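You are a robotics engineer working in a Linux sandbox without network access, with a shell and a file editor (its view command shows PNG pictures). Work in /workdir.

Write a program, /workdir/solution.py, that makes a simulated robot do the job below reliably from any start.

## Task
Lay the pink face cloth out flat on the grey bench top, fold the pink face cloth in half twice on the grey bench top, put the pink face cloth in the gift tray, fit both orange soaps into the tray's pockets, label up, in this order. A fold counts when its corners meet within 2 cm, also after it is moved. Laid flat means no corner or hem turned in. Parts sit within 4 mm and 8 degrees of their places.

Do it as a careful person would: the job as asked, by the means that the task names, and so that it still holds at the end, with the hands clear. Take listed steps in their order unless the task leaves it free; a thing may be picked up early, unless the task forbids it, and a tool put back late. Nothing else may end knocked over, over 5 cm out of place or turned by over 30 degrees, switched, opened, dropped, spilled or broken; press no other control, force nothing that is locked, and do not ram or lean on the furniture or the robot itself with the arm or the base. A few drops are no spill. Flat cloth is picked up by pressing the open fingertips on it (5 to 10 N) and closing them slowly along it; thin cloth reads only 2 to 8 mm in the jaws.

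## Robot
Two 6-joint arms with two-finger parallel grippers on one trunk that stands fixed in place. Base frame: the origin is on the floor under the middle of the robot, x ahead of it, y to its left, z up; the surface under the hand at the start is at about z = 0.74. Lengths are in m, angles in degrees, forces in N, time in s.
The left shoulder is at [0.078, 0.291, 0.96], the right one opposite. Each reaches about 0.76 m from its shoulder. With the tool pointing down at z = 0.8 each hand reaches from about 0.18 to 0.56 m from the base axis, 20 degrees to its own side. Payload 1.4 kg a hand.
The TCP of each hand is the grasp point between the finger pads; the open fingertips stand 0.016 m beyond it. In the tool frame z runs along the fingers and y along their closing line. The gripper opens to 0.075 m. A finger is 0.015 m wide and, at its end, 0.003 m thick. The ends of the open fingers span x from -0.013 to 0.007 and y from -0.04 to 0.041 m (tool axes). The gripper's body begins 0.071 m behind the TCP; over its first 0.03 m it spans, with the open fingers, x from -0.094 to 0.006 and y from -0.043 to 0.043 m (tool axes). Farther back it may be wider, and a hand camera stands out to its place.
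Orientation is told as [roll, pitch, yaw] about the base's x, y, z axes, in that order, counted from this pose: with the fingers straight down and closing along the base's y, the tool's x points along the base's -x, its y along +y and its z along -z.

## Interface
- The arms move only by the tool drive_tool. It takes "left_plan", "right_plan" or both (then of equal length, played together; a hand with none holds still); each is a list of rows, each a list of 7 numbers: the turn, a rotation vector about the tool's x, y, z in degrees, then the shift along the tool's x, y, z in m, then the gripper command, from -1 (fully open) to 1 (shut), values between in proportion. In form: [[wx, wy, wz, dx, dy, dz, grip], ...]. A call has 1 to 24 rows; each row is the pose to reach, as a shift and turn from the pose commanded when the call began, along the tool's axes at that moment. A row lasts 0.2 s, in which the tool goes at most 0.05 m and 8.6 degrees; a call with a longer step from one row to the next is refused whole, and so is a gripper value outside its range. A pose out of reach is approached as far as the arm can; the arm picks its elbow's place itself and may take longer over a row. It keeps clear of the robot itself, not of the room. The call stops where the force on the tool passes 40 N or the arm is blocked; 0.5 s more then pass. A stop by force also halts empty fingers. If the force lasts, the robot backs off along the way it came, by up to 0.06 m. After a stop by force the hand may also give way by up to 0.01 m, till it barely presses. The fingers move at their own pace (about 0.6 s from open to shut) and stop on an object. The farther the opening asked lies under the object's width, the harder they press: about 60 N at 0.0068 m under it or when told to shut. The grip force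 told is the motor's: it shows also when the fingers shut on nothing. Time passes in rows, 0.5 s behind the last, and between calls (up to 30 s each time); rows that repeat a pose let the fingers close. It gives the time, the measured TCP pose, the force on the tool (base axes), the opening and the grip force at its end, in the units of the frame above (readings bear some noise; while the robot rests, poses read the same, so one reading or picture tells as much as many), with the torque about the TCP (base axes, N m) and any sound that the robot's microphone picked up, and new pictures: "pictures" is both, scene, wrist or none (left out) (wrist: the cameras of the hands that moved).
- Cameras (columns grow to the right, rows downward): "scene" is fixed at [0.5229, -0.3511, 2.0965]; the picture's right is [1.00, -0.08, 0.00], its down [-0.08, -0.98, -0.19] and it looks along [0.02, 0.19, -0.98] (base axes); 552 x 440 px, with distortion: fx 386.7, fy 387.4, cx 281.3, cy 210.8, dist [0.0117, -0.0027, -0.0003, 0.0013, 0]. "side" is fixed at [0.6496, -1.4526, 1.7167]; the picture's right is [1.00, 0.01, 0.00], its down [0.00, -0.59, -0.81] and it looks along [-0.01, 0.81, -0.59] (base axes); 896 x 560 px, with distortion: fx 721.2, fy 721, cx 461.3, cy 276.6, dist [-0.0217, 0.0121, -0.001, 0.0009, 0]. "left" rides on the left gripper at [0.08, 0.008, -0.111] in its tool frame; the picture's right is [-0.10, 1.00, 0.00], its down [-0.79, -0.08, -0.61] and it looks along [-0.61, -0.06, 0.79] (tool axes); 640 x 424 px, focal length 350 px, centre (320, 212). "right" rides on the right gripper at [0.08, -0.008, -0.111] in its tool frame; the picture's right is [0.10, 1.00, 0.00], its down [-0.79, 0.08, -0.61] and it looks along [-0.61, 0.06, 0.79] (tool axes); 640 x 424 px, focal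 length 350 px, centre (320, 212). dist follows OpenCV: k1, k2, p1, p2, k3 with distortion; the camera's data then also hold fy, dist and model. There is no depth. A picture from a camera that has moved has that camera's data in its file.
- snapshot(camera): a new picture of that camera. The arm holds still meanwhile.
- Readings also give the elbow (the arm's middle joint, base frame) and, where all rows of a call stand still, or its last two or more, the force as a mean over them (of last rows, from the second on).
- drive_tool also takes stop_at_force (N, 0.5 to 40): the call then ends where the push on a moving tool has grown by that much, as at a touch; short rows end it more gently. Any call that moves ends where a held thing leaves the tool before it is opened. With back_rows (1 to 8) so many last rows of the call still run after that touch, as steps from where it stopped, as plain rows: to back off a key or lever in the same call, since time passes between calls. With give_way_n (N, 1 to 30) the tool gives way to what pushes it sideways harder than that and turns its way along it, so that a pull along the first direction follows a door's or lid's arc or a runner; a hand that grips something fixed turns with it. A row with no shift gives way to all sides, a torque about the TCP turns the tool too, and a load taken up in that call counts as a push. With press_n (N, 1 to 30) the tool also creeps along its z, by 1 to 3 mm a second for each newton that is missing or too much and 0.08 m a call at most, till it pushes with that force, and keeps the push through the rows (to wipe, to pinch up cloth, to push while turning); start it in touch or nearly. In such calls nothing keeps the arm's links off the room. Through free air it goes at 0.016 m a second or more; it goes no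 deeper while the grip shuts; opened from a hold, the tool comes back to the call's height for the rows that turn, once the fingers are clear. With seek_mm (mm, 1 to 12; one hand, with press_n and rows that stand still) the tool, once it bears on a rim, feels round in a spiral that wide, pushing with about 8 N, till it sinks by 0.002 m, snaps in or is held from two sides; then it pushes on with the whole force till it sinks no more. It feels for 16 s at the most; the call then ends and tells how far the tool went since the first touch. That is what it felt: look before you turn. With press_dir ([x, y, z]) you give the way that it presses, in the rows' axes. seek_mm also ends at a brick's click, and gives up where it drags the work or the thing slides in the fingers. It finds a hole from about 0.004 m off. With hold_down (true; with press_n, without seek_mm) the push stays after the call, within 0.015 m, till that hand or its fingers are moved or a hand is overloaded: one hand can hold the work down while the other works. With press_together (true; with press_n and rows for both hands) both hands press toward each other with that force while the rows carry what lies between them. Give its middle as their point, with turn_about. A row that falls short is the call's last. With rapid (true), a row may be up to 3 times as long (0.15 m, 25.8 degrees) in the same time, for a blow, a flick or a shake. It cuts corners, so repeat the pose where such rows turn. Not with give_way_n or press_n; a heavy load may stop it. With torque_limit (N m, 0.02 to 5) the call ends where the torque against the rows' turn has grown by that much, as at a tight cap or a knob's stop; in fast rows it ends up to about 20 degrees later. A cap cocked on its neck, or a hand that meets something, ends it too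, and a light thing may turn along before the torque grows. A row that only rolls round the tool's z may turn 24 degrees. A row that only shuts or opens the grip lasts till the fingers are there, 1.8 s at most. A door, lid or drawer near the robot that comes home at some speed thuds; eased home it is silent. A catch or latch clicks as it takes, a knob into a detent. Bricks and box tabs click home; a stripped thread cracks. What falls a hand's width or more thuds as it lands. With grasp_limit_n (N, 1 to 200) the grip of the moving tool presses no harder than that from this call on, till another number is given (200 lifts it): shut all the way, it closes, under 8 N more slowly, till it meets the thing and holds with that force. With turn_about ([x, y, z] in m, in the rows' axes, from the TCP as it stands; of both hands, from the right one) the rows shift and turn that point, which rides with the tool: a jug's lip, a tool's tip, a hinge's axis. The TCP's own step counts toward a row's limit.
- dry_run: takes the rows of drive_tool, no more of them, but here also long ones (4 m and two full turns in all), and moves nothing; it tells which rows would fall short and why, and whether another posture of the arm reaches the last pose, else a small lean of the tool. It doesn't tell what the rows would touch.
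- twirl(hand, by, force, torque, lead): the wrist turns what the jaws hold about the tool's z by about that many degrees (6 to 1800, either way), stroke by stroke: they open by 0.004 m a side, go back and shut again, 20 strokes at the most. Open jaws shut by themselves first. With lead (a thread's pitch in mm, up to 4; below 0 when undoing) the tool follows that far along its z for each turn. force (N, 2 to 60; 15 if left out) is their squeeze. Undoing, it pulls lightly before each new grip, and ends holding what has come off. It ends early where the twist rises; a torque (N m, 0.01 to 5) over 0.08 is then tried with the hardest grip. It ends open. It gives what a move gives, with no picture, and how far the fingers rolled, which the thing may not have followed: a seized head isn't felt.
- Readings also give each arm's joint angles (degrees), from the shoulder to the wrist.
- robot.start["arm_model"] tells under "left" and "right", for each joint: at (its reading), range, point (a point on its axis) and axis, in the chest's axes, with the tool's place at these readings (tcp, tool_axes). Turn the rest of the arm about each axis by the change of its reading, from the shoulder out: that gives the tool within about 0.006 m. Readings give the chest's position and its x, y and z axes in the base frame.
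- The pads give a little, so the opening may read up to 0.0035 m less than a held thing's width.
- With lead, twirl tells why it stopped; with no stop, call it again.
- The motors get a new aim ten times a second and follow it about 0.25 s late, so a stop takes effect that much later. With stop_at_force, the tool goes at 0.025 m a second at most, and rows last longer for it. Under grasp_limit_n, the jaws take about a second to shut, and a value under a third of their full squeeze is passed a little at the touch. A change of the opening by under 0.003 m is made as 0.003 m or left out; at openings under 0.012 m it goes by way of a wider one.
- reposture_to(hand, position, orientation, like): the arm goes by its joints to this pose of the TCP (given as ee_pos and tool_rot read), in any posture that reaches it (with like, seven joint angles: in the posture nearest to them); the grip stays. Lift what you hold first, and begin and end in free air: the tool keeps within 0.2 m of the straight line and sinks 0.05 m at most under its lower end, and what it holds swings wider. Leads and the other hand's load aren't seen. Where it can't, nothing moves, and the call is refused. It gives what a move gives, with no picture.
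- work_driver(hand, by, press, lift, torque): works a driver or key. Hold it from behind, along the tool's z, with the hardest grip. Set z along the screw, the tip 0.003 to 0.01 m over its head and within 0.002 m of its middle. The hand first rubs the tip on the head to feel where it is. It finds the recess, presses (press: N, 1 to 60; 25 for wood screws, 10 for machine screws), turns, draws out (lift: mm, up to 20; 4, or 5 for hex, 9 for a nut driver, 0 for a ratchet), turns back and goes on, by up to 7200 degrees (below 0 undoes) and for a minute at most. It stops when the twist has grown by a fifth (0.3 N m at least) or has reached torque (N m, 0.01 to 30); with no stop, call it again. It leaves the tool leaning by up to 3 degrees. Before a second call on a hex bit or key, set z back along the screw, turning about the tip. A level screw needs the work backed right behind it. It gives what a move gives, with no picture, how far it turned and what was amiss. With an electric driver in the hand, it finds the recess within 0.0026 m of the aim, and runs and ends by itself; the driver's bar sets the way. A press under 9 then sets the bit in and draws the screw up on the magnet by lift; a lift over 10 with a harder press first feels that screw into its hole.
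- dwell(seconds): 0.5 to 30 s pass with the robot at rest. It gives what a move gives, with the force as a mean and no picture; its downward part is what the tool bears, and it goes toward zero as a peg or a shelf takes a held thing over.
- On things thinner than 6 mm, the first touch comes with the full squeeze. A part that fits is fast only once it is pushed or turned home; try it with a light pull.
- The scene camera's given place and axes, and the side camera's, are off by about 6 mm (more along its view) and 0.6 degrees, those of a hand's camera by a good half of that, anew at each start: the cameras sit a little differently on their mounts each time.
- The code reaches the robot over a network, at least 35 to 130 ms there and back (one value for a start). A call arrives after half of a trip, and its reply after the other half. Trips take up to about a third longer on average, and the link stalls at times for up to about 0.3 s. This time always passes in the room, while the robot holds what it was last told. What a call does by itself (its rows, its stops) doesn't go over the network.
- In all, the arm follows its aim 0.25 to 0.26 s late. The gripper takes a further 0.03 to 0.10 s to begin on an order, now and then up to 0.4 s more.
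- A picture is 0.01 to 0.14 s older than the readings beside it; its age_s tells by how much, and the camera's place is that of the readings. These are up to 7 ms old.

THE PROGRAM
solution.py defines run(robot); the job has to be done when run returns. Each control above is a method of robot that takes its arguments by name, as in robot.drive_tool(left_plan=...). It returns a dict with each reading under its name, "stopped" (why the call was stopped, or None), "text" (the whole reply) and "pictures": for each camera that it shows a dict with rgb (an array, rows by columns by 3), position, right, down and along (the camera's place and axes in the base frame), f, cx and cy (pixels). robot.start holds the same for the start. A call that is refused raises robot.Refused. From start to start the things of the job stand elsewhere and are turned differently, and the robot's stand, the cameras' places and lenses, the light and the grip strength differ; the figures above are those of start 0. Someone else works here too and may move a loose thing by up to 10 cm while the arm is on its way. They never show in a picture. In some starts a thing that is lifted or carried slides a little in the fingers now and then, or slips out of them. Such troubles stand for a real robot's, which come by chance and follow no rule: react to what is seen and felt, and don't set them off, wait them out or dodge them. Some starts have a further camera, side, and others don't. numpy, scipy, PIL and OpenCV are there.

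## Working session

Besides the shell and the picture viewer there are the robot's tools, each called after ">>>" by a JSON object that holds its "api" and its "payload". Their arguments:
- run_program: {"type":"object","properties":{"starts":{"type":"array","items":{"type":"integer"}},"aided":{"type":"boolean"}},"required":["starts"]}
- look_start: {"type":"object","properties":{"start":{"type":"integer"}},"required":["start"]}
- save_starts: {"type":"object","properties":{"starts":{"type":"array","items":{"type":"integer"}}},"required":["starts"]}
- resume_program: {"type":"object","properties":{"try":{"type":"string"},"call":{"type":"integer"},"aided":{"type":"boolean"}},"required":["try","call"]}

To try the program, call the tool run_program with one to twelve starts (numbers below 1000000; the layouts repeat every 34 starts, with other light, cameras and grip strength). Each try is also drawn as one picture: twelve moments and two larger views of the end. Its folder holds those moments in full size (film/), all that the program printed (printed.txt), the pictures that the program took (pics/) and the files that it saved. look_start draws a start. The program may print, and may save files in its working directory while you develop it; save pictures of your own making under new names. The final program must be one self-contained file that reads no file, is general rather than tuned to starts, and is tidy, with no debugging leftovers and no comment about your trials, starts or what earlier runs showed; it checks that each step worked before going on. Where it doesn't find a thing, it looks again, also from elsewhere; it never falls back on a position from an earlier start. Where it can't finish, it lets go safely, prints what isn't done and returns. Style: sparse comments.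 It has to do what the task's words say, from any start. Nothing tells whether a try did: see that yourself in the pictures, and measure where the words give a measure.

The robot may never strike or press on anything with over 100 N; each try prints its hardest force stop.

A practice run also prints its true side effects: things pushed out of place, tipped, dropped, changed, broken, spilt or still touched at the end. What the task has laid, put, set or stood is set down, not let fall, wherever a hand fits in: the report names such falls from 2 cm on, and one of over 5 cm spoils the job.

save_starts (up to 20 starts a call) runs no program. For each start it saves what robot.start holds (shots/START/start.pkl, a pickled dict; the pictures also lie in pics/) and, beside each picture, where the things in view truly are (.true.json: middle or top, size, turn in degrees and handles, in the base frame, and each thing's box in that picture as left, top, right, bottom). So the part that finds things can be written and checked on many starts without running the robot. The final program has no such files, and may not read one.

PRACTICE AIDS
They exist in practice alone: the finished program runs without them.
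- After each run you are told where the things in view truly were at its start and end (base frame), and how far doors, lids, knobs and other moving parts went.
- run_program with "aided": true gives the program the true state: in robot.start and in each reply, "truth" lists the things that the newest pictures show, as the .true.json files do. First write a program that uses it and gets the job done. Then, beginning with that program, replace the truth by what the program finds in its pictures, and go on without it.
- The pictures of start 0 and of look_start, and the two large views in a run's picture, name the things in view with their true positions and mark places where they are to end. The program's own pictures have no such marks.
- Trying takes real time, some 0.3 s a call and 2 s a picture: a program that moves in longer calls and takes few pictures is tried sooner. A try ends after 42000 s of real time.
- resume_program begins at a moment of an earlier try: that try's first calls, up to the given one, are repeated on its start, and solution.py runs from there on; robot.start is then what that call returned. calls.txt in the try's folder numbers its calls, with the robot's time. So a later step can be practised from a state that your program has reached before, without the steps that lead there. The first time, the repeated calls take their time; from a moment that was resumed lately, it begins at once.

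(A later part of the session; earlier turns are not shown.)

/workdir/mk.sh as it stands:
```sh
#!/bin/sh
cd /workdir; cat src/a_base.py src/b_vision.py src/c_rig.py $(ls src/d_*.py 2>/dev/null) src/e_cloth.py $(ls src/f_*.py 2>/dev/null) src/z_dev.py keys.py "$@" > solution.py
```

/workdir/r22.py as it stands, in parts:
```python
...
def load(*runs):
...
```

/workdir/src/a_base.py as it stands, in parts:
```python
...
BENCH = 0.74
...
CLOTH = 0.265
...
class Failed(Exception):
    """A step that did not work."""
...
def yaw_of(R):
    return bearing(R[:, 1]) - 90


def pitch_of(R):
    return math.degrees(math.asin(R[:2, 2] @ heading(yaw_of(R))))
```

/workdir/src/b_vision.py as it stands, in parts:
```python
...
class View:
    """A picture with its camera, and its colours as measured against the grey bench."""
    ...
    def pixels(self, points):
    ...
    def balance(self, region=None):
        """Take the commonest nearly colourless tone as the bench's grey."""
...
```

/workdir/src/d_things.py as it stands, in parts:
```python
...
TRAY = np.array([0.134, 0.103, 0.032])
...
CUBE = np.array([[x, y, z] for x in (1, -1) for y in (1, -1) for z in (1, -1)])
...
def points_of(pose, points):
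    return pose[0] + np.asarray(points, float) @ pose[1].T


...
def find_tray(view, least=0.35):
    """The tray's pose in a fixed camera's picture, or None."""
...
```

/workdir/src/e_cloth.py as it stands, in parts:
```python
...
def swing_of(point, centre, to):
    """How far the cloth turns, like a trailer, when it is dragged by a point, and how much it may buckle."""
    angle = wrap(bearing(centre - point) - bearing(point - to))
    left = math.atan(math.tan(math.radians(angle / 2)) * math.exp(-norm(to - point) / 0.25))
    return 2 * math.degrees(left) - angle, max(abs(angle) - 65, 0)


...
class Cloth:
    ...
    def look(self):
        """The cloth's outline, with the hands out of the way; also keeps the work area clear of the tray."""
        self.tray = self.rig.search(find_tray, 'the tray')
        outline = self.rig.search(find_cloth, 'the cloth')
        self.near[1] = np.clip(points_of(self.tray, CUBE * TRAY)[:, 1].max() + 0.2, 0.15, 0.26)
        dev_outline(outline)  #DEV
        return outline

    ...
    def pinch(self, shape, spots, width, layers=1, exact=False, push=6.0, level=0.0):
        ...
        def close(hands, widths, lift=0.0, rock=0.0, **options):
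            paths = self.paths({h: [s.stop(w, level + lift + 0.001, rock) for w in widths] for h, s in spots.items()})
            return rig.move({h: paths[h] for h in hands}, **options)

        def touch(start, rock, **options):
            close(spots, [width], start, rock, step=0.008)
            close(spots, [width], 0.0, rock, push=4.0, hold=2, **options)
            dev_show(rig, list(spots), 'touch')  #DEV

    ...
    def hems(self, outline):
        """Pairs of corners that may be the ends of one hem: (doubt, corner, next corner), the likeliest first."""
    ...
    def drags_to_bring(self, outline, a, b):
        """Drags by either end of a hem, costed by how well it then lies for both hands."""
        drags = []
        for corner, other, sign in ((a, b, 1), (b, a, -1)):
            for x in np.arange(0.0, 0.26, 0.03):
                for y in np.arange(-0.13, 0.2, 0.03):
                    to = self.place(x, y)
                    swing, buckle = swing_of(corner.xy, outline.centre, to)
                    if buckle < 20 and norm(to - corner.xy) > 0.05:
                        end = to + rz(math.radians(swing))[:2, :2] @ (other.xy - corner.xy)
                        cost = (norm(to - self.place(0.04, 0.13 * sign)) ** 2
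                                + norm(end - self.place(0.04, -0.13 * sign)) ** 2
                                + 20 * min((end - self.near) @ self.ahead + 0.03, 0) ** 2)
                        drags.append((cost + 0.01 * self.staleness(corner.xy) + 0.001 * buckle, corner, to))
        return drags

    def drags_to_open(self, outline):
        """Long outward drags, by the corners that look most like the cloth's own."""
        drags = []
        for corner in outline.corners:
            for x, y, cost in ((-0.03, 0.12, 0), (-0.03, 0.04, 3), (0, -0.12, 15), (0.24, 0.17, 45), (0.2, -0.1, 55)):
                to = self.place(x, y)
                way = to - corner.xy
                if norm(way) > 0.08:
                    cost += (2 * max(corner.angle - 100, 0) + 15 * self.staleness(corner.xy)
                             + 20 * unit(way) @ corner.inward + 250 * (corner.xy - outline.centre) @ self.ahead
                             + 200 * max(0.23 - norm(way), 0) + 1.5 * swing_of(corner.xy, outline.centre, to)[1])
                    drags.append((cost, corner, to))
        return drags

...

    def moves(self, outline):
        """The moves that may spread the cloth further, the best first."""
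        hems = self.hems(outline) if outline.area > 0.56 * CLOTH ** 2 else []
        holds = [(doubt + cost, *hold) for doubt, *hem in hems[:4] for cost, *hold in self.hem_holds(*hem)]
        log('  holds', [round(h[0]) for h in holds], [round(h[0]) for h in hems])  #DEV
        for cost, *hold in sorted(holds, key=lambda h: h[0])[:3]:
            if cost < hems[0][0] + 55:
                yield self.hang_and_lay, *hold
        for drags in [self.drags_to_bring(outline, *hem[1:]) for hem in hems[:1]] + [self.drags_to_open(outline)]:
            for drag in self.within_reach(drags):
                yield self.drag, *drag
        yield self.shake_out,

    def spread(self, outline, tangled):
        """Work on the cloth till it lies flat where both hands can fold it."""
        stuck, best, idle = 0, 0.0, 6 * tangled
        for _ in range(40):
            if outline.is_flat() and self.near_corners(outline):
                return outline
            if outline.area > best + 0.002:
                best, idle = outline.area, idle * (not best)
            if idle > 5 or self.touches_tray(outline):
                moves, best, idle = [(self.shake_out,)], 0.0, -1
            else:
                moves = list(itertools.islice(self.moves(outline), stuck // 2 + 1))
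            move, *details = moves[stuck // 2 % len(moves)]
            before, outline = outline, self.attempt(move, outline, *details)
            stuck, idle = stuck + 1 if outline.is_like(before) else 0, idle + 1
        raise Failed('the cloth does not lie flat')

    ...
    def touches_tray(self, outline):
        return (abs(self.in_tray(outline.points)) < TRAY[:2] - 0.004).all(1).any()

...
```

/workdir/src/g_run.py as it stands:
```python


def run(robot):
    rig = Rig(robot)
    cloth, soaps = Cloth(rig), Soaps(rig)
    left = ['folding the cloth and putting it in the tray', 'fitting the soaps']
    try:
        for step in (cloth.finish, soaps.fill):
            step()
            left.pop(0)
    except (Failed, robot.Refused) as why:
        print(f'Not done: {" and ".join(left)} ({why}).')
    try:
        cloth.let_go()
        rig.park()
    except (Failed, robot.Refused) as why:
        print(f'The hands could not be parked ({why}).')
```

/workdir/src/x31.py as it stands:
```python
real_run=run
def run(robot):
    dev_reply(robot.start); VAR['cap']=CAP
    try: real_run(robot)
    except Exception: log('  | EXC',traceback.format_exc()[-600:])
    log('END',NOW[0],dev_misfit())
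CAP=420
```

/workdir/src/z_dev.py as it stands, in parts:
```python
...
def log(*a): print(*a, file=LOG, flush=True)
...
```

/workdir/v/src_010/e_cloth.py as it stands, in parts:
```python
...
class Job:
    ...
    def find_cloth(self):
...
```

View /workdir/v/m0.png

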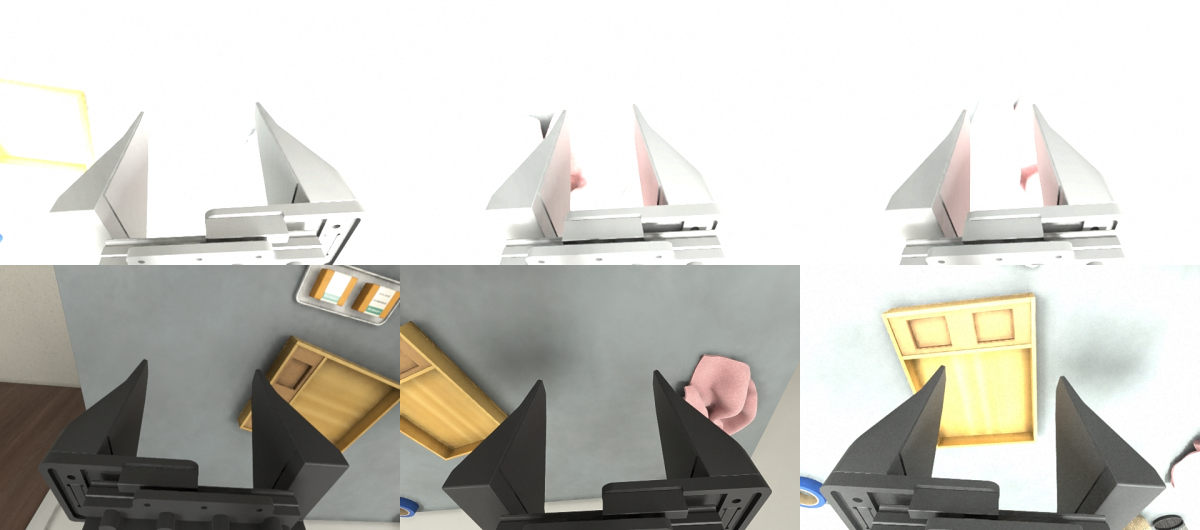

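```bash
cd /workdir && cp src/e_cloth.py v/e_cloth_080.py && python3 - <<'E'
s=open('src/e_cloth.py').read()
def rep(a,b):
    global s
    assert s.count(a)==1,(a,s.count(a)); s=s.replace(a,b)
rep("""            close(spots, [width], start, rock, step=0.008)
            close(spots, [width], 0.0, rock, push=4.0, hold=2, **options)
""","""            close(spots, [width], start + 0.003, rock, step=0.008)
            close(spots, [width], 0.0, rock, step=0.003, push=4.0, hold=2, **options)
""")
rep("""        self.near[1] = np.clip(points_of(self.tray, CUBE * TRAY)[:, 1].max() + 0.2, 0.15, 0.26)
""","""        edge = points_of(self.tray, CUBE * TRAY)[:, 1].max()
        if edge > 0.24:
            raise Failed('the tray takes up the part of the bench that both hands reach')
        self.near[1] = np.clip(edge + 0.2, 0.15, 0.26)
""")
rep("""        drags = []
        for corner in outline.corners:
            for x, y, cost""","""        drags, care = [], 4.0 if outline.area > 0.7 * CLOTH ** 2 else 1.5
        for corner in outline.corners:
            for x, y, cost""")
rep("+ 1.5 * swing_of(","+ care * swing_of(")
rep("def moves(self, outline):","def moves(self, outline, stuck):")
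rep("if cost < hems[0][0] + 55:","if cost < hems[0][0] + 55 + 20 * stuck:")
rep("if idle > 5 or self.touches_tray(outline):","if idle > (11 if outline.area > 0.7 * CLOTH ** 2 else 5) or self.touches_tray(outline):")
rep("self.moves(outline), stuck","self.moves(outline, stuck), stuck")
open('src/e_cloth.py','w').write(s)
E
cat ld.py | head -20; cat > t885.py <<'E'
import json
exec(''.join(open(f'src/{n}.py').read() for n in ('a_base','b_vision','c_rig','d_things','e_cloth','f_soap'))+'\nDBG={}\ndef log(*a): print(*a)\n')
from PIL import Image
def view(f):
    d=json.load(open(f[:-4]+'.json')); d['rgb']=np.array(Image.open(f).convert('RGB')); v=View(d)
    ahead = [[0.3, -0.3, BENCH], [0.75, -0.3, BENCH], [0.75, 0.35, BENCH], [0.3, 0.35, BENCH]]
    v.balance(cv2.fillConvexPoly(np.zeros_like(v.seen), v.pixels(ahead).astype(np.int32), 1)>0); return v
job=Cloth(None)
for n in ('022','114'):
    v=view(f'runs/080_start885/pics/{n}_scene.png'); o=find_cloth(v); job.tray=find_tray(v)
    for m,*d in itertools.islice(job.moves(o,2),5):
        if m.__name__=='hang_and_lay': print(n,'LAY',{h:(s.mark.round(2).tolist(),round(yaw_of(s.R)),round(pitch_of(s.R)),s.inward is not None) for h,s in d[0].items()})
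        elif d: print(n,'DRAG',d[0],d[1].mark.round(2),d[2].round(2))
E
python3 t885.py
```

```text
import re,glob,sys,json,numpy as np,cv2
G={}
exec(''.join(open(f'/workdir/src/{n}.py').read() for n in ('a_base','b_vision','c_rig','d_things','e_cloth')),G); G['log']=lambda *a:None
globals().update({k:v for k,v in G.items() if not k.startswith('__')})
np.set_printoptions(precision=2,suppress=True,linewidth=200)
def pic(f):
    c=json.load(open(f[:-4]+'.json')); c['rgb']=cv2.imread(f)[...,::-1]; return c
def scene(f):
    view=View(pic(f)); ahead=[[0.3,-0.3,BENCH],[0.75,-0.3,BENCH],[0.75,0.35,BENCH],[0.3,0.35,BENCH]]
    view.balance(cv2.fillConvexPoly(np.zeros_like(view.seen),view.pixels(ahead).astype(np.int32),1)>0); return view
nums=lambda s:[np.array(eval(x),float) for x in re.findall(r'\[[^\[\]]*\]',s)]
def dirs(rs): return sorted(sum([glob.glob(f'/workdir/runs/{r}_start*') for r in rs],[]))
def looks(d):
    L=open(d+'/log.txt').read().split('\n'); ks=[i for i,l in enumerate(L) if l.startswith('LOOK')]
    return L,list(zip(ks,sorted(glob.glob(d+'/pics/*_scene.png'))[1:]))
def fold_pics(d,tag='FOLD1',hand='left'):
    """for each fold: log segment, and the wrist pictures between the scene pictures round it"""
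    L,lk=looks(d); out=[]
    for (i,f),(j,g) in zip(lk,lk[1:]):
        if any(s.startswith(tag) for s in L[i:j]):
  holds [69, 99] [38]
022 LAY {'left': ([0.56, 0.02], -21, 24, True), 'right': ([0.31, 0.02], -1, 20, True)}
022 LAY {'left': ([0.56, 0.02], -53, 24, False), 'right': ([0.31, 0.02], 47, 0, False)}
022 DRAG left [0.57 0.24] [0.55 0.32]
022 DRAG left [0.31 0.02] [0.28 0.27]
022 DRAG left [0.56 0.02] [0.31 0.03]
  holds [44, 75, 57, 69] [9, 27, 54]
114 LAY {'left': ([0.56, 0.08], 18, 32, True), 'right': ([0.34, 0.01], 18, 28, True)}
114 LAY {'left': ([0.34, 0.28], -91, 0, True), 'right': ([0.34, 0.01], 89, 4, True)}
114 LAY {'left': ([0.34, 0.28], -37, 0, False), 'right': ([0.34, 0.01], 53, 0, False)}
114 DRAG left [0.56 0.08] [0.55 0.02]
114 DRAG left [0.49 0.33] [0.55 0.35]
```

```bash
cd /workdir && sed -i 's/^CAP=420/CAP=600/' src/x31.py && ./mk.sh src/g_run.py src/x31.py && W=0.0104 SEQ="[0,1,2,3,4,4,6]" timeout 500 python3 fake.py 4 | tail -2; grep EXC -A12 log.txt | head -20
```

```text
Not done: fitting the soaps (a soap is not to be seen).
4 312.20000000000005
```

>>> {"api": "run_program", "payload": {"starts": [918,921,923,925,927,930,933,935,937,939,940,942], "aided": true}}

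```text
start 918: the program ran to its end; ended at 312 s after 227 calls; force stops 0; side effects: none; picture: runs/081_start918/film.png
truly, at the start (base frame, m): pink face cloth middle [0.621, 0.231, 0.757], its own corners [[0.614, 0.257, 0.742], [0.493, 0.219, 0.745], [0.547, 0.137, 0.75], [0.703, 0.165, 0.743]], 41% lying open; grey bench top top [0.595, -0.13, 0.74], turned -90.0 degrees; gift tray top [0.549, -0.199, 0.745], turned 151.0 degrees; wooden gift tray middle [0.521, -0.184, 0.756], turned 151.0 degrees; lemongrass guest soap middle [0.281, -0.236, 0.754], turned -98.0 degrees; lemongrass guest soap middle [0.269, -0.313, 0.754], turned -98.0 degrees; white soap tray middle [0.275, -0.274, 0.744], turned -98.0 degrees
truly, at the end (base frame, m): pink face cloth middle [0.561, -0.211, 0.759], its own corners [[0.595, -0.289, 0.767], [0.577, -0.297, 0.756], [0.584, -0.299, 0.749], [0.595, -0.294, 0.748]], 27% lying open; grey bench top top [0.595, -0.13, 0.74], turned -90.0 degrees; gift tray top [0.548, -0.198, 0.745], turned 151.0 degrees; wooden gift tray middle [0.521, -0.183, 0.756], turned 151.0 degrees; lemongrass guest soap middle [0.455, -0.094, 0.771], turned -119.0 degrees; lemongrass guest soap middle [0.411, -0.175, 0.771], turned -119.0 degrees; white soap tray middle [0.275, -0.274, 0.744], turned -98.0 degrees

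start 921: the program ran to its end; ended at 367 s after 256 calls; force stops 0; side effects: none; picture: runs/081_start921/film.png
truly, at the start (base frame, m): pink face cloth middle [0.609, 0.209, 0.757], its own corners [[0.583, 0.229, 0.743], [0.484, 0.196, 0.745], [0.522, 0.184, 0.76], [0.68, 0.132, 0.744]], 36% lying open; grey bench top top [0.545, -0.18, 0.74], turned -90.0 degrees; gift tray top [0.497, -0.19, 0.745], turned -136.0 degrees; wooden gift tray middle [0.475, -0.211, 0.756], turned -136.0 degrees; lemongrass guest soap middle [0.235, -0.256, 0.754], turned -84.0 degrees; lemongrass guest soap middle [0.244, -0.333, 0.754], turned -84.0 degrees; white soap tray middle [0.24, -0.295, 0.744], turned -84.0 degrees
truly, at the end (base frame, m): pink face cloth middle [0.506, -0.274, 0.761], its own corners [[0.511, -0.352, 0.771], [0.503, -0.368, 0.759], [0.499, -0.365, 0.748], [0.505, -0.345, 0.748]], 26% lying open; grey bench top top [0.545, -0.18, 0.74], turned -90.0 degrees; gift tray top [0.492, -0.266, 0.745], turned -136.0 degrees; wooden gift tray middle [0.47, -0.287, 0.756], turned -136.0 degrees; lemongrass guest soap middle [0.431, -0.391, 0.771], turned -45.0 degrees; lemongrass guest soap middle [0.367, -0.325, 0.771], turned -46.0 degrees; white soap tray middle [0.24, -0.295, 0.744], turned -84.0 degrees

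start 923: the program ran to its end; ended at 345 s after 253 calls; force stops 0; side effects: none; picture: runs/081_start923/film.png
truly, at the start (base frame, m): pink face cloth middle [0.594, 0.408, 0.757], its own corners [[0.585, 0.433, 0.743], [0.467, 0.4, 0.745], [0.505, 0.36, 0.759], [0.668, 0.336, 0.743]], 39% lying open; grey bench top top [0.595, -0.03, 0.74], turned -90.0 degrees; gift tray top [0.557, -0.186, 0.745], turned -109.0 degrees; wooden gift tray middle [0.547, -0.215, 0.756], turned -109.0 degrees; lemongrass guest soap middle [0.296, -0.103, 0.754], turned -91.0 degrees; lemongrass guest soap middle [0.294, -0.181, 0.754], turned -91.0 degrees; white soap tray middle [0.295, -0.142, 0.744], turned -91.0 degrees
truly, at the end (base frame, m): pink face cloth middle [0.565, -0.189, 0.761], its own corners [[0.598, -0.269, 0.769], [0.58, -0.279, 0.758], [0.58, -0.279, 0.752], [0.58, -0.263, 0.747]], 27% lying open; grey bench top top [0.595, -0.03, 0.74], turned -90.0 degrees; gift tray top [0.556, -0.186, 0.745], turned -109.0 degrees; wooden gift tray middle [0.547, -0.215, 0.756], turned -109.0 degrees; lemongrass guest soap middle [0.472, -0.295, 0.771], turned 161.0 degrees; lemongrass guest soap middle [0.558, -0.325, 0.771], turned 161.0 degrees; white soap tray middle [0.295, -0.142, 0.744], turned -91.0 degrees

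start 925: the program ran to its end; ended at 315 s after 236 calls; force stops 0; side effects: none; picture: runs/081_start925/film.png
truly, at the start (base frame, m): pink face cloth middle [0.592, 0.236, 0.757], its own corners [[0.582, 0.262, 0.743], [0.467, 0.206, 0.746], [0.527, 0.141, 0.753], [0.682, 0.185, 0.743]], 40% lying open; grey bench top top [0.545, -0.13, 0.74], turned -90.0 degrees; gift tray top [0.512, -0.282, 0.745], turned -116.0 degrees; wooden gift tray middle [0.499, -0.31, 0.756], turned -116.0 degrees; lemongrass guest soap middle [0.248, -0.222, 0.754], turned -95.0 degrees; lemongrass guest soap middle [0.241, -0.3, 0.754], turned -95.0 degrees; white soap tray middle [0.244, -0.261, 0.744], turned -95.0 degrees
truly, at the end (base frame, m): pink face cloth middle [0.528, -0.294, 0.761], its own corners [[0.563, -0.367, 0.768], [0.551, -0.378, 0.764], [0.547, -0.377, 0.748], [0.554, -0.369, 0.748]], 26% lying open; grey bench top top [0.545, -0.13, 0.74], turned -90.0 degrees; gift tray top [0.512, -0.282, 0.745], turned -116.0 degrees; wooden gift tray middle [0.499, -0.31, 0.756], turned -116.0 degrees; lemongrass guest soap middle [0.497, -0.42, 0.771], turned 154.0 degrees; lemongrass guest soap middle [0.414, -0.38, 0.771], turned 155.0 degrees; white soap tray middle [0.244, -0.261, 0.744], turned -95.0 degrees

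start 927: the program ran to its end; ended at 667 s after 530 calls; force stops 1, the hardest at 40 N; side effects: none; picture: runs/081_start927/film.png
truly, at the start (base frame, m): pink face cloth middle [0.584, 0.406, 0.758], its own corners [[0.58, 0.432, 0.743], [0.454, 0.407, 0.745], [0.494, 0.385, 0.762], [0.651, 0.328, 0.743]], 37% lying open; grey bench top top [0.595, -0.03, 0.74], turned -90.0 degrees; gift tray top [0.553, -0.059, 0.745], turned -146.0 degrees; wooden gift tray middle [0.527, -0.076, 0.756], turned -146.0 degrees; lemongrass guest soap middle [0.293, -0.106, 0.754], turned -103.0 degrees; lemongrass guest soap middle [0.276, -0.182, 0.754], turned -103.0 degrees; white soap tray middle [0.285, -0.144, 0.744], turned -103.0 degrees
truly, at the end (base frame, m): pink face cloth middle [0.555, -0.086, 0.76], its own corners [[0.545, -0.169, 0.777], [0.545, -0.178, 0.774], [0.553, -0.173, 0.757], [0.547, -0.164, 0.748]], 26% lying open; grey bench top top [0.595, -0.03, 0.74], turned -90.0 degrees; gift tray top [0.553, -0.059, 0.745], turned -146.0 degrees; wooden gift tray middle [0.527, -0.077, 0.756], turned -146.0 degrees; lemongrass guest soap middle [0.322, -0.246, 0.75], turned 76.0 degrees; lemongrass guest soap middle [0.274, -0.183, 0.754], turned -101.0 degrees; white soap tray middle [0.28, -0.144, 0.744], turned -101.0 degrees
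Not done: fitting the soaps (2 of the soaps not seated).

start 930: the program ran to its end; ended at 348 s after 250 calls; force stops 1, the hardest at 40 N; side effects: none; picture: runs/081_start930/film.png
truly, at the start (base frame, m): pink face cloth middle [0.586, 0.335, 0.757], its own corners [[0.568, 0.353, 0.743], [0.461, 0.325, 0.745], [0.501, 0.309, 0.765], [0.659, 0.258, 0.744]], 37% lying open; grey bench top top [0.545, -0.08, 0.74], turned -90.0 degrees; gift tray top [0.424, -0.212, 0.745], turned -77.0 degrees; wooden gift tray middle [0.431, -0.242, 0.756], turned -77.0 degrees; lemongrass guest soap middle [0.242, -0.153, 0.754], turned -98.0 degrees; lemongrass guest soap middle [0.231, -0.231, 0.754], turned -98.0 degrees; white soap tray middle [0.236, -0.192, 0.744], turned -98.0 degrees
truly, at the end (base frame, m): pink face cloth middle [0.433, -0.21, 0.759], its own corners [[0.508, -0.244, 0.768], [0.512, -0.259, 0.757], [0.511, -0.261, 0.748], [0.505, -0.252, 0.748]], 26% lying open; grey bench top top [0.545, -0.08, 0.74], turned -90.0 degrees; gift tray top [0.424, -0.212, 0.745], turned -77.0 degrees; wooden gift tray middle [0.431, -0.242, 0.756], turned -77.0 degrees; lemongrass guest soap middle [0.499, -0.33, 0.771], turned -167.0 degrees; lemongrass guest soap middle [0.409, -0.35, 0.771], turned -167.0 degrees; white soap tray middle [0.236, -0.192, 0.744], turned -98.0 degrees

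start 933: the program ran to its end; ended at 367 s after 271 calls; force stops 0; side effects: none; picture: runs/081_start933/film.png
truly, at the start (base frame, m): pink face cloth middle [0.576, 0.357, 0.756], its own corners [[0.576, 0.387, 0.742], [0.455, 0.393, 0.747], [0.476, 0.28, 0.743], [0.635, 0.267, 0.743]], 45% lying open; grey bench top top [0.545, -0.08, 0.74], turned -90.0 degrees; gift tray top [0.455, -0.114, 0.745], turned -107.0 degrees; wooden gift tray middle [0.446, -0.144, 0.756], turned -107.0 degrees; lemongrass guest soap middle [0.247, -0.171, 0.754], turned -91.0 degrees; lemongrass guest soap middle [0.246, -0.249, 0.754], turned -91.0 degrees; white soap tray middle [0.247, -0.21, 0.744], turned -91.0 degrees
truly, at the end (base frame, m): pink face cloth middle [0.473, -0.12, 0.76], its own corners [[0.506, -0.199, 0.773], [0.502, -0.202, 0.759], [0.501, -0.2, 0.748], [0.51, -0.19, 0.748]], 26% lying open; grey bench top top [0.545, -0.08, 0.74], turned -90.0 degrees; gift tray top [0.455, -0.115, 0.745], turned -107.0 degrees; wooden gift tray middle [0.446, -0.144, 0.756], turned -107.0 degrees; lemongrass guest soap middle [0.459, -0.254, 0.771], turned 163.0 degrees; lemongrass guest soap middle [0.373, -0.226, 0.771], turned 163.0 degrees; white soap tray middle [0.247, -0.209, 0.744], turned -91.0 degrees

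start 935: the program ran to its end; ended at 328 s after 247 calls; force stops 0; side effects: none; picture: runs/081_start935/film.png
truly, at the start (base frame, m): pink face cloth middle [0.605, 0.187, 0.758], its own corners [[0.597, 0.212, 0.743], [0.477, 0.178, 0.745], [0.516, 0.142, 0.761], [0.68, 0.114, 0.743]], 38% lying open; grey bench top top [0.595, -0.23, 0.74], turned -90.0 degrees; gift tray top [0.544, -0.348, 0.745], turned -177.0 degrees; wooden gift tray middle [0.513, -0.35, 0.756], turned -177.0 degrees; lemongrass guest soap middle [0.294, -0.308, 0.754], turned -85.0 degrees; lemongrass guest soap middle [0.301, -0.386, 0.754], turned -85.0 degrees; white soap tray middle [0.297, -0.347, 0.744], turned -85.0 degrees
truly, at the end (base frame, m): pink face cloth middle [0.554, -0.367, 0.759], its own corners [[0.495, -0.425, 0.771], [0.483, -0.425, 0.756], [0.484, -0.428, 0.748], [0.497, -0.426, 0.748]], 26% lying open; grey bench top top [0.595, -0.23, 0.74], turned -90.0 degrees; gift tray top [0.545, -0.348, 0.745], turned -177.0 degrees; wooden gift tray middle [0.514, -0.35, 0.756], turned -177.0 degrees; lemongrass guest soap middle [0.417, -0.402, 0.771], turned -87.0 degrees; lemongrass guest soap middle [0.412, -0.31, 0.771], turned -87.0 degrees; white soap tray middle [0.297, -0.347, 0.744], turned -85.0 degrees

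start 937: the program ran to its end; ended at 442 s after 325 calls; force stops 0; side effects: none; picture: runs/081_start937/film.png
truly, at the start (base frame, m): pink face cloth middle [0.591, 0.442, 0.758], its own corners [[0.572, 0.466, 0.743], [0.465, 0.441, 0.745], [0.5, 0.43, 0.762], [0.657, 0.361, 0.743]], 37% lying open; grey bench top top [0.595, -0.03, 0.74], turned -90.0 degrees; gift tray top [0.479, -0.28, 0.745], turned 72.0 degrees; wooden gift tray middle [0.488, -0.251, 0.756], turned 72.0 degrees; lemongrass guest soap middle [0.292, -0.131, 0.754], turned -100.0 degrees; lemongrass guest soap middle [0.278, -0.208, 0.754], turned -100.0 degrees; white soap tray middle [0.285, -0.17, 0.744], turned -100.0 degrees
truly, at the end (base frame, m): pink face cloth middle [0.495, -0.283, 0.761], its own corners [[0.544, -0.335, 0.754], [0.532, -0.363, 0.749], [0.53, -0.366, 0.754], [0.525, -0.366, 0.771]], 25% lying open; grey bench top top [0.595, -0.03, 0.74], turned -90.0 degrees; gift tray top [0.479, -0.28, 0.745], turned 72.0 degrees; wooden gift tray middle [0.488, -0.25, 0.756], turned 72.0 degrees; lemongrass guest soap middle [0.477, -0.141, 0.771], turned 162.0 degrees; lemongrass guest soap middle [0.564, -0.17, 0.771], turned 161.0 degrees; white soap tray middle [0.285, -0.17, 0.744], turned -100.0 degrees

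start 939: the program ran to its end; ended at 375 s after 279 calls; force stops 0; side effects: none; picture: runs/081_start939/film.png
truly, at the start (base frame, m): pink face cloth middle [0.557, 0.273, 0.755], its own corners [[0.559, 0.304, 0.742], [0.438, 0.312, 0.748], [0.453, 0.185, 0.743], [0.614, 0.181, 0.743]], 47% lying open; grey bench top top [0.545, -0.13, 0.74], turned -90.0 degrees; gift tray top [0.505, -0.283, 0.745], turned -108.0 degrees; wooden gift tray middle [0.495, -0.313, 0.756], turned -108.0 degrees; lemongrass guest soap middle [0.234, -0.212, 0.754], turned -89.0 degrees; lemongrass guest soap middle [0.236, -0.29, 0.754], turned -89.0 degrees; white soap tray middle [0.235, -0.251, 0.744], turned -89.0 degrees
truly, at the end (base frame, m): pink face cloth middle [0.482, -0.293, 0.761], its own corners [[0.425, -0.349, 0.765], [0.418, -0.318, 0.751], [0.409, -0.327, 0.751], [0.409, -0.34, 0.757]], 24% lying open; grey bench top top [0.545, -0.13, 0.74], turned -90.0 degrees; gift tray top [0.504, -0.283, 0.745], turned -108.0 degrees; wooden gift tray middle [0.494, -0.312, 0.756], turned -108.0 degrees; lemongrass guest soap middle [0.507, -0.421, 0.771], turned 162.0 degrees; lemongrass guest soap middle [0.421, -0.394, 0.771], turned 163.0 degrees; white soap tray middle [0.235, -0.251, 0.744], turned -89.0 degrees

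start 940: the program ran to its end; ended at 365 s after 266 calls; force stops 0; side effects: none; picture: runs/081_start940/film.png
truly, at the start (base frame, m): pink face cloth middle [0.577, 0.281, 0.757], its own corners [[0.554, 0.291, 0.743], [0.449, 0.281, 0.745], [0.486, 0.268, 0.76], [0.64, 0.197, 0.743]], 36% lying open; grey bench top top [0.545, -0.13, 0.74], turned -90.0 degrees; gift tray top [0.484, -0.338, 0.745], turned 144.0 degrees; wooden gift tray middle [0.459, -0.32, 0.756], turned 144.0 degrees; lemongrass guest soap middle [0.24, -0.231, 0.754], turned -90.0 degrees; lemongrass guest soap middle [0.24, -0.309, 0.754], turned -90.0 degrees; white soap tray middle [0.24, -0.27, 0.744], turned -90.0 degrees
truly, at the end (base frame, m): pink face cloth middle [0.492, -0.357, 0.76], its own corners [[0.507, -0.441, 0.768], [0.501, -0.445, 0.757], [0.504, -0.447, 0.748], [0.514, -0.439, 0.748]], 26% lying open; grey bench top top [0.545, -0.13, 0.74], turned -90.0 degrees; gift tray top [0.483, -0.339, 0.745], turned 144.0 degrees; wooden gift tray middle [0.457, -0.321, 0.756], turned 144.0 degrees; lemongrass guest soap middle [0.404, -0.226, 0.771], turned -126.0 degrees; lemongrass guest soap middle [0.35, -0.298, 0.771], turned -126.0 degrees; white soap tray middle [0.24, -0.27, 0.744], turned -90.0 degrees

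start 942: the program ran to its end; ended at 397 s after 287 calls; force stops 0; side effects: none; picture: runs/081_start942/film.png
truly, at the start (base frame, m): pink face cloth middle [0.573, 0.309, 0.758], its own corners [[0.562, 0.331, 0.743], [0.447, 0.269, 0.745], [0.499, 0.247, 0.765], [0.663, 0.266, 0.744]], 37% lying open; grey bench top top [0.545, -0.08, 0.74], turned -90.0 degrees; gift tray top [0.516, -0.122, 0.745], turned -164.0 degrees; wooden gift tray middle [0.487, -0.131, 0.756], turned -164.0 degrees; lemongrass guest soap middle [0.232, -0.165, 0.754], turned -91.0 degrees; lemongrass guest soap middle [0.231, -0.243, 0.754], turned -91.0 degrees; white soap tray middle [0.232, -0.204, 0.744], turned -91.0 degrees
truly, at the end (base frame, m): pink face cloth middle [0.531, -0.122, 0.761], its own corners [[0.602, -0.151, 0.784], [0.613, -0.149, 0.748], [0.618, -0.15, 0.753], [0.617, -0.158, 0.763]], 25% lying open; grey bench top top [0.545, -0.08, 0.74], turned -90.0 degrees; gift tray top [0.516, -0.122, 0.745], turned -164.0 degrees; wooden gift tray middle [0.487, -0.131, 0.756], turned -164.0 degrees; lemongrass guest soap middle [0.404, -0.202, 0.771], turned -74.0 degrees; lemongrass guest soap middle [0.378, -0.113, 0.771], turned -74.0 degrees; white soap tray middle [0.232, -0.204, 0.744], turned -91.0 degrees
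```

```bash
cd /workdir && python3 q.py 081; sed -n '/^SURVEY/,$p' runs/081_start927/log.txt | grep -v "bring\|  soap\|  held\|  tray" | cut -c1-190 | head -70
```

```text
081_918 f1  -6 -15   0 -14 |f2 -13   7 -12  15   1   9 m19 |d   2   1  -1   0   2  -6 M20 |held   0   5  -6  15 -14  10 w10.8 ez6 ar0.279
081_921 f1   5 -13  16 -12 |f2 -12  -6 -12  -6   2   8 m20 |d  -6  -5  -5 -10  -2 -17 M23 |held  -6  -7 -20   1 -10   3 w10.1 ez12 ar0.261
081_923 f1   2  -8   2  -9 |f2  -9  -1  -8  -3   9  -5 m18 |d  -6  -5  -7  -4  -8 -14 M21 |held  -5  -6 -11  -6 -17 -14 w8.7 ez5 ar0.266 2:again
081_925 f1  -2 -16   6 -15 |f2 -14   3 -11   3  -1   5 m14 |d   4   0   2  -4   7 -12 M19 |held   0  -1 -10   2  -4  -1 w11.6 ez5 ar0.272
081_927 f1  15  -8  11 -12 |f2  -7 -15 -10  -5  -5   7 m22 |d   7   4   1  -6   1 -10 M14 |held -14 -10 -19   0 -27   6 w10.8 ez4 ar0.261 1:again W:stopped in r
081_930 f1   6  -8  15 -16 |f2  -8  -5  -9  -4   5   3 m16 |d  -2   1   1  -2   2  -7 M17 |held  -1  -8  -5  -6  -5   1 w11.1 ez11 ar0.261 -:level right  1:level right  1:stopped in r W:again
081_933 f1  -1 -14   8 -17 |f2 -13   4 -14   3  -5   6 m14 |d   0   2   0   0  -5  -6 M14 |held   2  -1  -7   1 -13   3 w9.7 ez6 ar0.266 1:level left -
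081_935 f1   0 -13  12 -14 |f2 -10  -3 -10  -4   2   3 m13 |d  -3   1  -4   5  -4  -2 M14 |held  -5  -3 -14  -2 -23   6 w12.2 ez13 ar0.262 W:again
081_937 f1  -2 -18  16 -20 |f2 -16   4 -18   8 -10  14 m20 |d -14  -2 -16  -6 -26  -7 M36 |held  -3   2  -8   5 -29  16 w10.3 ez8 ar0.269 1:again 2:thin 0.0057
081_939 f1   5  -6  13 -12 |f2  -6  -6  -6  -8   7  -3 m14 |d   0  -5   5 -15   9 -24 M32 |held  -6  -7 -13 -10 -14  -6 w10.4 ez6 ar0.231 W:again W:tray moved [
081_940 f1   0 -12  -4 -12 |f2 -13   0 -16   6  -9   9 m17 |d   1   5   4   2   3  -5 M15 |held   0   2  -7   8 -14  10 w10.9 ez6 ar0.265 1:again
081_942 f1  -4 -16  14 -16 |f2 -12   3 -11   8  -3  23 m23 |d  10  -7   1  -9   4 -12 M17 |held  -1   2  -5   4  -4  18 w10.4 ez3 ar0.253 1:again 2:thin 0.0052 W:again
f1   [1.8, -11.7, 8.5, -13.5] [5.5, 3.4, 6.4, 2.3]
f2   [-10.6, -1.7, -10.8, 0.5, 0.3, 5.9] [2.6, 5.9, 2.6, 6.8, 5.3, 7.0]
d    [0.6, -0.7, -0.3, -3.9, 0.8, -10.5] [4.8, 3.9, 3.5, 5.6, 4.9, 6.0]
fin  [-10.0, -2.5, -11.1, -3.5, 1.1, -4.5] [5.2, 6.8, 4.2, 10.3, 6.7, 10.3]
bed  [-79.4, 70.5, -87.4, 57.5] [8.4, 8.2, 5.5, 5.5]
fin CD [-12.2   1.1] [4.8 7.5] CB [-1.1 -1. ] [3.9 4.9] ok 8 of 12
SURVEY 273.5 [ 0.527 -0.064  0.773] -146 [array([ 0.292, -0.094,  0.754]), array([ 0.274, -0.17 ,  0.754])] {'rough': 1.13, 'tray': (1.13, 0.8502889269516104), 'soaps': [0.5, 0.32, 0.05]}
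PLAN right [-0.  0. 16.6] [176.  0. 90.] 1 180
  at soap [-13.6  8.5 15.8] [173.6  1.9 89.2] want [-0.  0. 16.6] [176.  0. 90.] {'soap': [1.0, 1.0, 0.49, 0.19, 1.0, 1.0, 1.0]}
  grip    t=292 r p=[ 0.279 -0.114  0.768] e=[-12.8  -7.1  -0. ] rot=[ -3.   6. -14.] F=[-5. -3.  3.] w=0.052 ff=18.4
  MISFIT [-16.098 -12.237  41.307] 1.2 4.4 | true [-17.6 -12.5  42. ] 1 8 tray [0.527, -0.077] -146.0
  MISFIT [ 2.466 -7.489 29.246] 0.2 2.0 | true [ 1.  -8.2 30. ] -0 5 tray [0.527, -0.077] -146.0
  MISFIT [ 0.661 -9.477 15.603] -0.3 2.5 | true [-0.2 -9.9 17. ] -0 5 tray [0.527, -0.077] -146.0
  MISFIT [ 0.8   -9.279 17.151] 0.0 2.1 | true [-0.2 -9.9 18. ] -0 5 tray [0.527, -0.077] -146.0
  MISFIT [ 0.066 -9.795 16.657] -0.3 2.5 | true [ -0.7 -10.7  18. ] -0 5 tray [0.527, -0.077] -146.0
  MISFIT [-0.256 -9.452 17.521] 0.4 2.1 | true [ -1.5 -10.1  18. ] -0 5 tray [0.527, -0.077] -146.0
  MISFIT [ 0.538 -8.754 16.57 ] 0.0 2.1 | true [-1.  -9.3 17. ] -0 5 tray [0.527, -0.077] -146.0
  MISFIT [-0.025 -8.898 16.029] -0.3 2.3 | true [-1.  -9.3 17. ] -0 5 tray [0.527, -0.077] -146.0
SURVEY 346.6 [ 0.527 -0.064  0.773] -146 [array([ 0.276, -0.1  ,  0.754]), array([ 0.274, -0.17 ,  0.754])] {'rough': 1.13, 'tray': (1.13, 0.8489383248803771), 'soaps': [0.37, 0.33, 0.03]}
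PLAN right [ 0. 0. 16.] [180.  0. 180.] 0 0
  at soap [-11.9 -9.3 16.3] [178.  2.3 179.6] want [ 0. 0. 16.] [180.  0. 180.] {'soap': [0.21, 0.18, 0.21, 0.18, 0.16, 0.22, 0.22]}
  grip    t=367 r p=[ 0.267 -0.125  0.772] e=[-11.   -8.7   1.9] rot=[10.  3. 78.] F=[ 0. -1.  3.] w=0.0196 ff=19.9
SURVEY 372.9 [ 0.527 -0.064  0.773] -146 [array([ 0.348, -0.098,  0.754]), array([ 0.272, -0.17 ,  0.754])] {'rough': 1.1, 'tray': (1.1, 0.8483059858189566), 'soaps': [0.45, 0.33, 0.03]}
PLAN right [ 0. 0. 16.] [180.  0. 90.] 0 180
  at soap [-14.7 11.1 24.2] [176.6 -9.2 91. ] want [ 0. 0. 16.] [180.  0. 90.] {'soap': [0.99, 0.95, 0.5, 0.99, 0.14, 1.0, 0.98]}
  grip    t=393 r p=[ 0.337 -0.112  0.775] e=[-9.2  0.8 11.8] rot=[ -1.   2. -15.] F=[-1.  0. 12.] w=0.0 ff=4.8
SURVEY 398.0 [ 0.527 -0.064  0.773] -146 [array([ 0.344, -0.122,  0.754]), array([ 0.272, -0.17 ,  0.754])] {'rough': 1.11, 'tray': (1.11, 0.8462808030277398), 'soaps': [0.47, 0.33, 0.05]}
PLAN right [ 0. 0. 16.] [180.  0. 90.] 0 180
  at soap [-8.1 4.1 16.6] [178.5  2.2 88.9] want [ 0. 0. 16.] [180.  0. 90.] {'soap': [1.0, 1.0, 0.49, 0.21, 1.0, 1.0, 1.0]}
  grip    t=416 r p=[ 0.334 -0.143  0.765] e=[-7.6 -6.2  1.6] rot=[ -3.   1. -16.] F=[ 2.  1. -1.] w=0.0516 ff=19.0
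  MISFIT [-19.197 -10.664  42.423] 0.5 3.4 | true [-19.3 -12.2  43. ] 1 6 tray [0.527, -0.077] -146.0
  MISFIT [  0.158 -10.708  26.465] 0.3 2.4 | true [ -0.8 -11.5  27. ] 0 5 tray [0.527, -0.077] -146.0
  MISFIT [ 2.165 -2.584 16.086] -0.0 1.1 | true [ 1.2 -3.2 17. ] 0 4 tray [0.527, -0.077] -146.0
  MISFIT [ 1.221 -6.428 17.565] 0.1 1.5 | true [ 1.2 -6.8 18. ] 0 4 tray [0.527, -0.077] -146.0
  MISFIT [ 0.754 -6.724 16.002] -0.1 0.3 | true [-0.2 -7.  15. ] 0 5 tray [0.527, -0.077] -146.0
  MISFIT [ 0.519 -6.756 17.226] -0.2 2.0 | true [-0.2 -7.  17. ] 0 6 tray [0.527, -0.077] -146.0
  MISFIT [-2.038 -9.261 16.878] 0.1 2.9 | true [ -2.4 -10.3  17. ] 0 6 tray [0.527, -0.077] -146.0
  MISFIT [-1.499 -7.983 15.548] 0.4 1.9 | true [-2.1 -8.1 16. ] 0 5 tray [0.527, -0.077] -146.0
SURVEY 470.9 [ 0.527 -0.064  0.773] -146 [array([ 0.338, -0.132,  0.754]), array([ 0.272, -0.17 ,  0.754])] {'rough': 1.12, 'tray': (1.12, 0.8467852479990027), 'soaps': [0.43, 0.33, 0.06]}
PLAN right [ 0. 0. 16.] [180.  0. 90.] 0 180
  at soap [-9.6 7.1 20.6] [165.9  0.6 85.4] want [ 0. 0. 16.] [180.  0. 90.] {'soap': [0.98, 0.85, 0.99, 0.99, 0.98, 0.98, 0.99]}
  grip    t=489 r p=[ 0.328 -0.15   0.771] e=[-6.7 -3.9  1.9] rot=[ -3.  13. -16.] F=[-6. -3.  2.] w=0.052 ff=19.1
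  MISFIT [-11.94    7.182  41.629] 0.3 6.3 | true [-12.9   6.4  43. ] 0 3 tray [0.527, -0.077] -146.0
  MISFIT [-1.653 -4.829 16.524] 0.3 2.1 | true [-2.7 -5.4 17. ] 0 1 tray [0.527, -0.077] -146.0
  MISFIT [ 0.267 -4.578 21.589] 0.0 3.0 | true [ 0.1 -4.8 22. ] 0 1 tray [0.527, -0.077] -146.0
  MISFIT [ 0.976 -6.784 15.921] 0.3 1.7 | true [ 0.6 -7.6 17. ] 0 1 tray [0.527, -0.077] -146.0
  MISFIT [ 0.525 -5.495 21.822] -0.6 3.5 | true [ 0.4 -6.2 22. ] -1 1 tray [0.527, -0.077] -146.0
  MISFIT [-0.858 -4.164 18.458] 0.1 2.5 | true [-1.3 -5.1 19. ] 0 1 tray [0.527, -0.077] -146.0
  MISFIT [ 0.535 -1.28  21.506] 0.0 3.3 | true [ 0.1 -1.2 22. ] 0 1 tray [0.527, -0.077] -146.0
  MISFIT [ 0.228 -6.317 18.838] -0.1 2.2 | true [-0.2 -7.  20. ] 0 1 tray [0.527, -0.077] -146.0
SURVEY 543.6 [ 0.527 -0.064  0.773] -146 [array([ 0.332, -0.142,  0.754]), array([ 0.27 , -0.17 ,  0.754])] {'rough': 1.13, 'tray': (1.13, 0.8490583233279974), 'soaps': [0.45, 0.32, 0.07]}
PLAN right [ 0. 0. 16.] [180.  0. 90.] 0 180
  at soap [-23.6  9.  13.4] [164.5  2.5 92. ] want [ 0. 0. 16.] [180.  0. 90.] {'soap': [0.99, 0.93, 0.55, 0.16, 0.99, 0.99, 0.99]}
  grip    t=561 r p=[ 0.314 -0.161  0.769] e=[-15.3  -7.3  -0.9] rot=[ -4.  16. -15.] F=[0. 0. 3.] w=0.0516 ff=18.4
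  MISFIT [-15.166  -0.081  42.009] 1.0 1.4 | true [-16.9  23.6  45. ] 4 12 tray [0.527, -0.077] -146.0
  MISFIT [ 0.342 -9.799 31.345] 0.3 2.1 | true [-1.5 14.3 34. ] 4 11 tray [0.527, -0.077] -146.0
  MISFIT [ -0.698 -10.743  14.968] 0.1 2.5 | true [-2.6 12.7 17. ] 3 11 tray [0.527, -0.077] -146.0
  MISFIT [-0.144 -9.133 16.639] -0.1 1.9 | true [-2.3 14.9 19. ] 3 11 tray [0.527, -0.077] -146.0
  MISFIT [ 0.552 -6.428 15.174] -0.1 1.6 | true [-0.6 17.4 17. ] 3 12 tray [0.527, -0.077] -146.0
  MISFIT [ 1.283 -4.918 15.816] 0.0 1.4 | true [-0.9 18.8 18. ] 3 12 tray [0.527, -0.077] -146.0
  MISFIT [ 0.704 -6.5   15.745] 0.0 1.6 | true [-0.6 17.4 18. ] 3 12 tray [0.527, -0.077] -146.0
  MISFIT [ 0.748 -6.547 15.962] 0.0 1.6 | true [-0.6 17.4 18. ] 3 12 tray [0.527, -0.077] -146.0
SURVEY 615.7 [ 0.527 -0.064  0.773] -146 [array([ 0.344, -0.154,  0.754]), array([ 0.27 , -0.17 ,  0.754])] {'rough': 1.13, 'tray': (1.13, 0.8475008489233311), 'soaps': [0.4, 0.33, 0.07]}
PLAN right [ 0. 0. 16.] [180.  0. 90.] 0 180
  at soap [-11.  11.2 16.9] [177.9  2.5 89.9] want [ 0. 0. 16.] [180.  0. 90.] {'soap': [0.19, 0.18, 0.19, 0.08, 0.2, 0.17, 0.19]}
  grip    t=635 r p=[ 0.325 -0.176  0.765] e=[-14.5  -7.5   2.2] rot=[ -3.   2. -16.] F=[ 5.  1. -2.] w=0.0196 ff=19.5
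SURVEY 639.3 [ 0.527 -0.064  0.773] -146 [array([ 0.27 , -0.17 ,  0.754]), array([ 0.326, -0.234,  0.754])] {'rough': 1.13, 'tray': (1.13, 0.8479163081753662), 'soaps': [0.32, 0.23, 0.03]}
PLAN right [ 0. 0. 16.] [180.  0. 180.] 0 0
  at soap [-18.2 -17.9 27.1] [ 177.6  4.1 -180. ] want [ 0. 0. 16.] [180.  0. 180.] {'soap': [0.99, 0.99, 0.61, 0.99, 0.99, 0.99, 0.99]}
  grip    t=660 r p=[ 0.261 -0.203  0.779] e=[ -7.3 -17.2  12.3] rot=[ 2.  4. 78.] F=[-0.  1. 11.] w=0.0 ff=21.8
```

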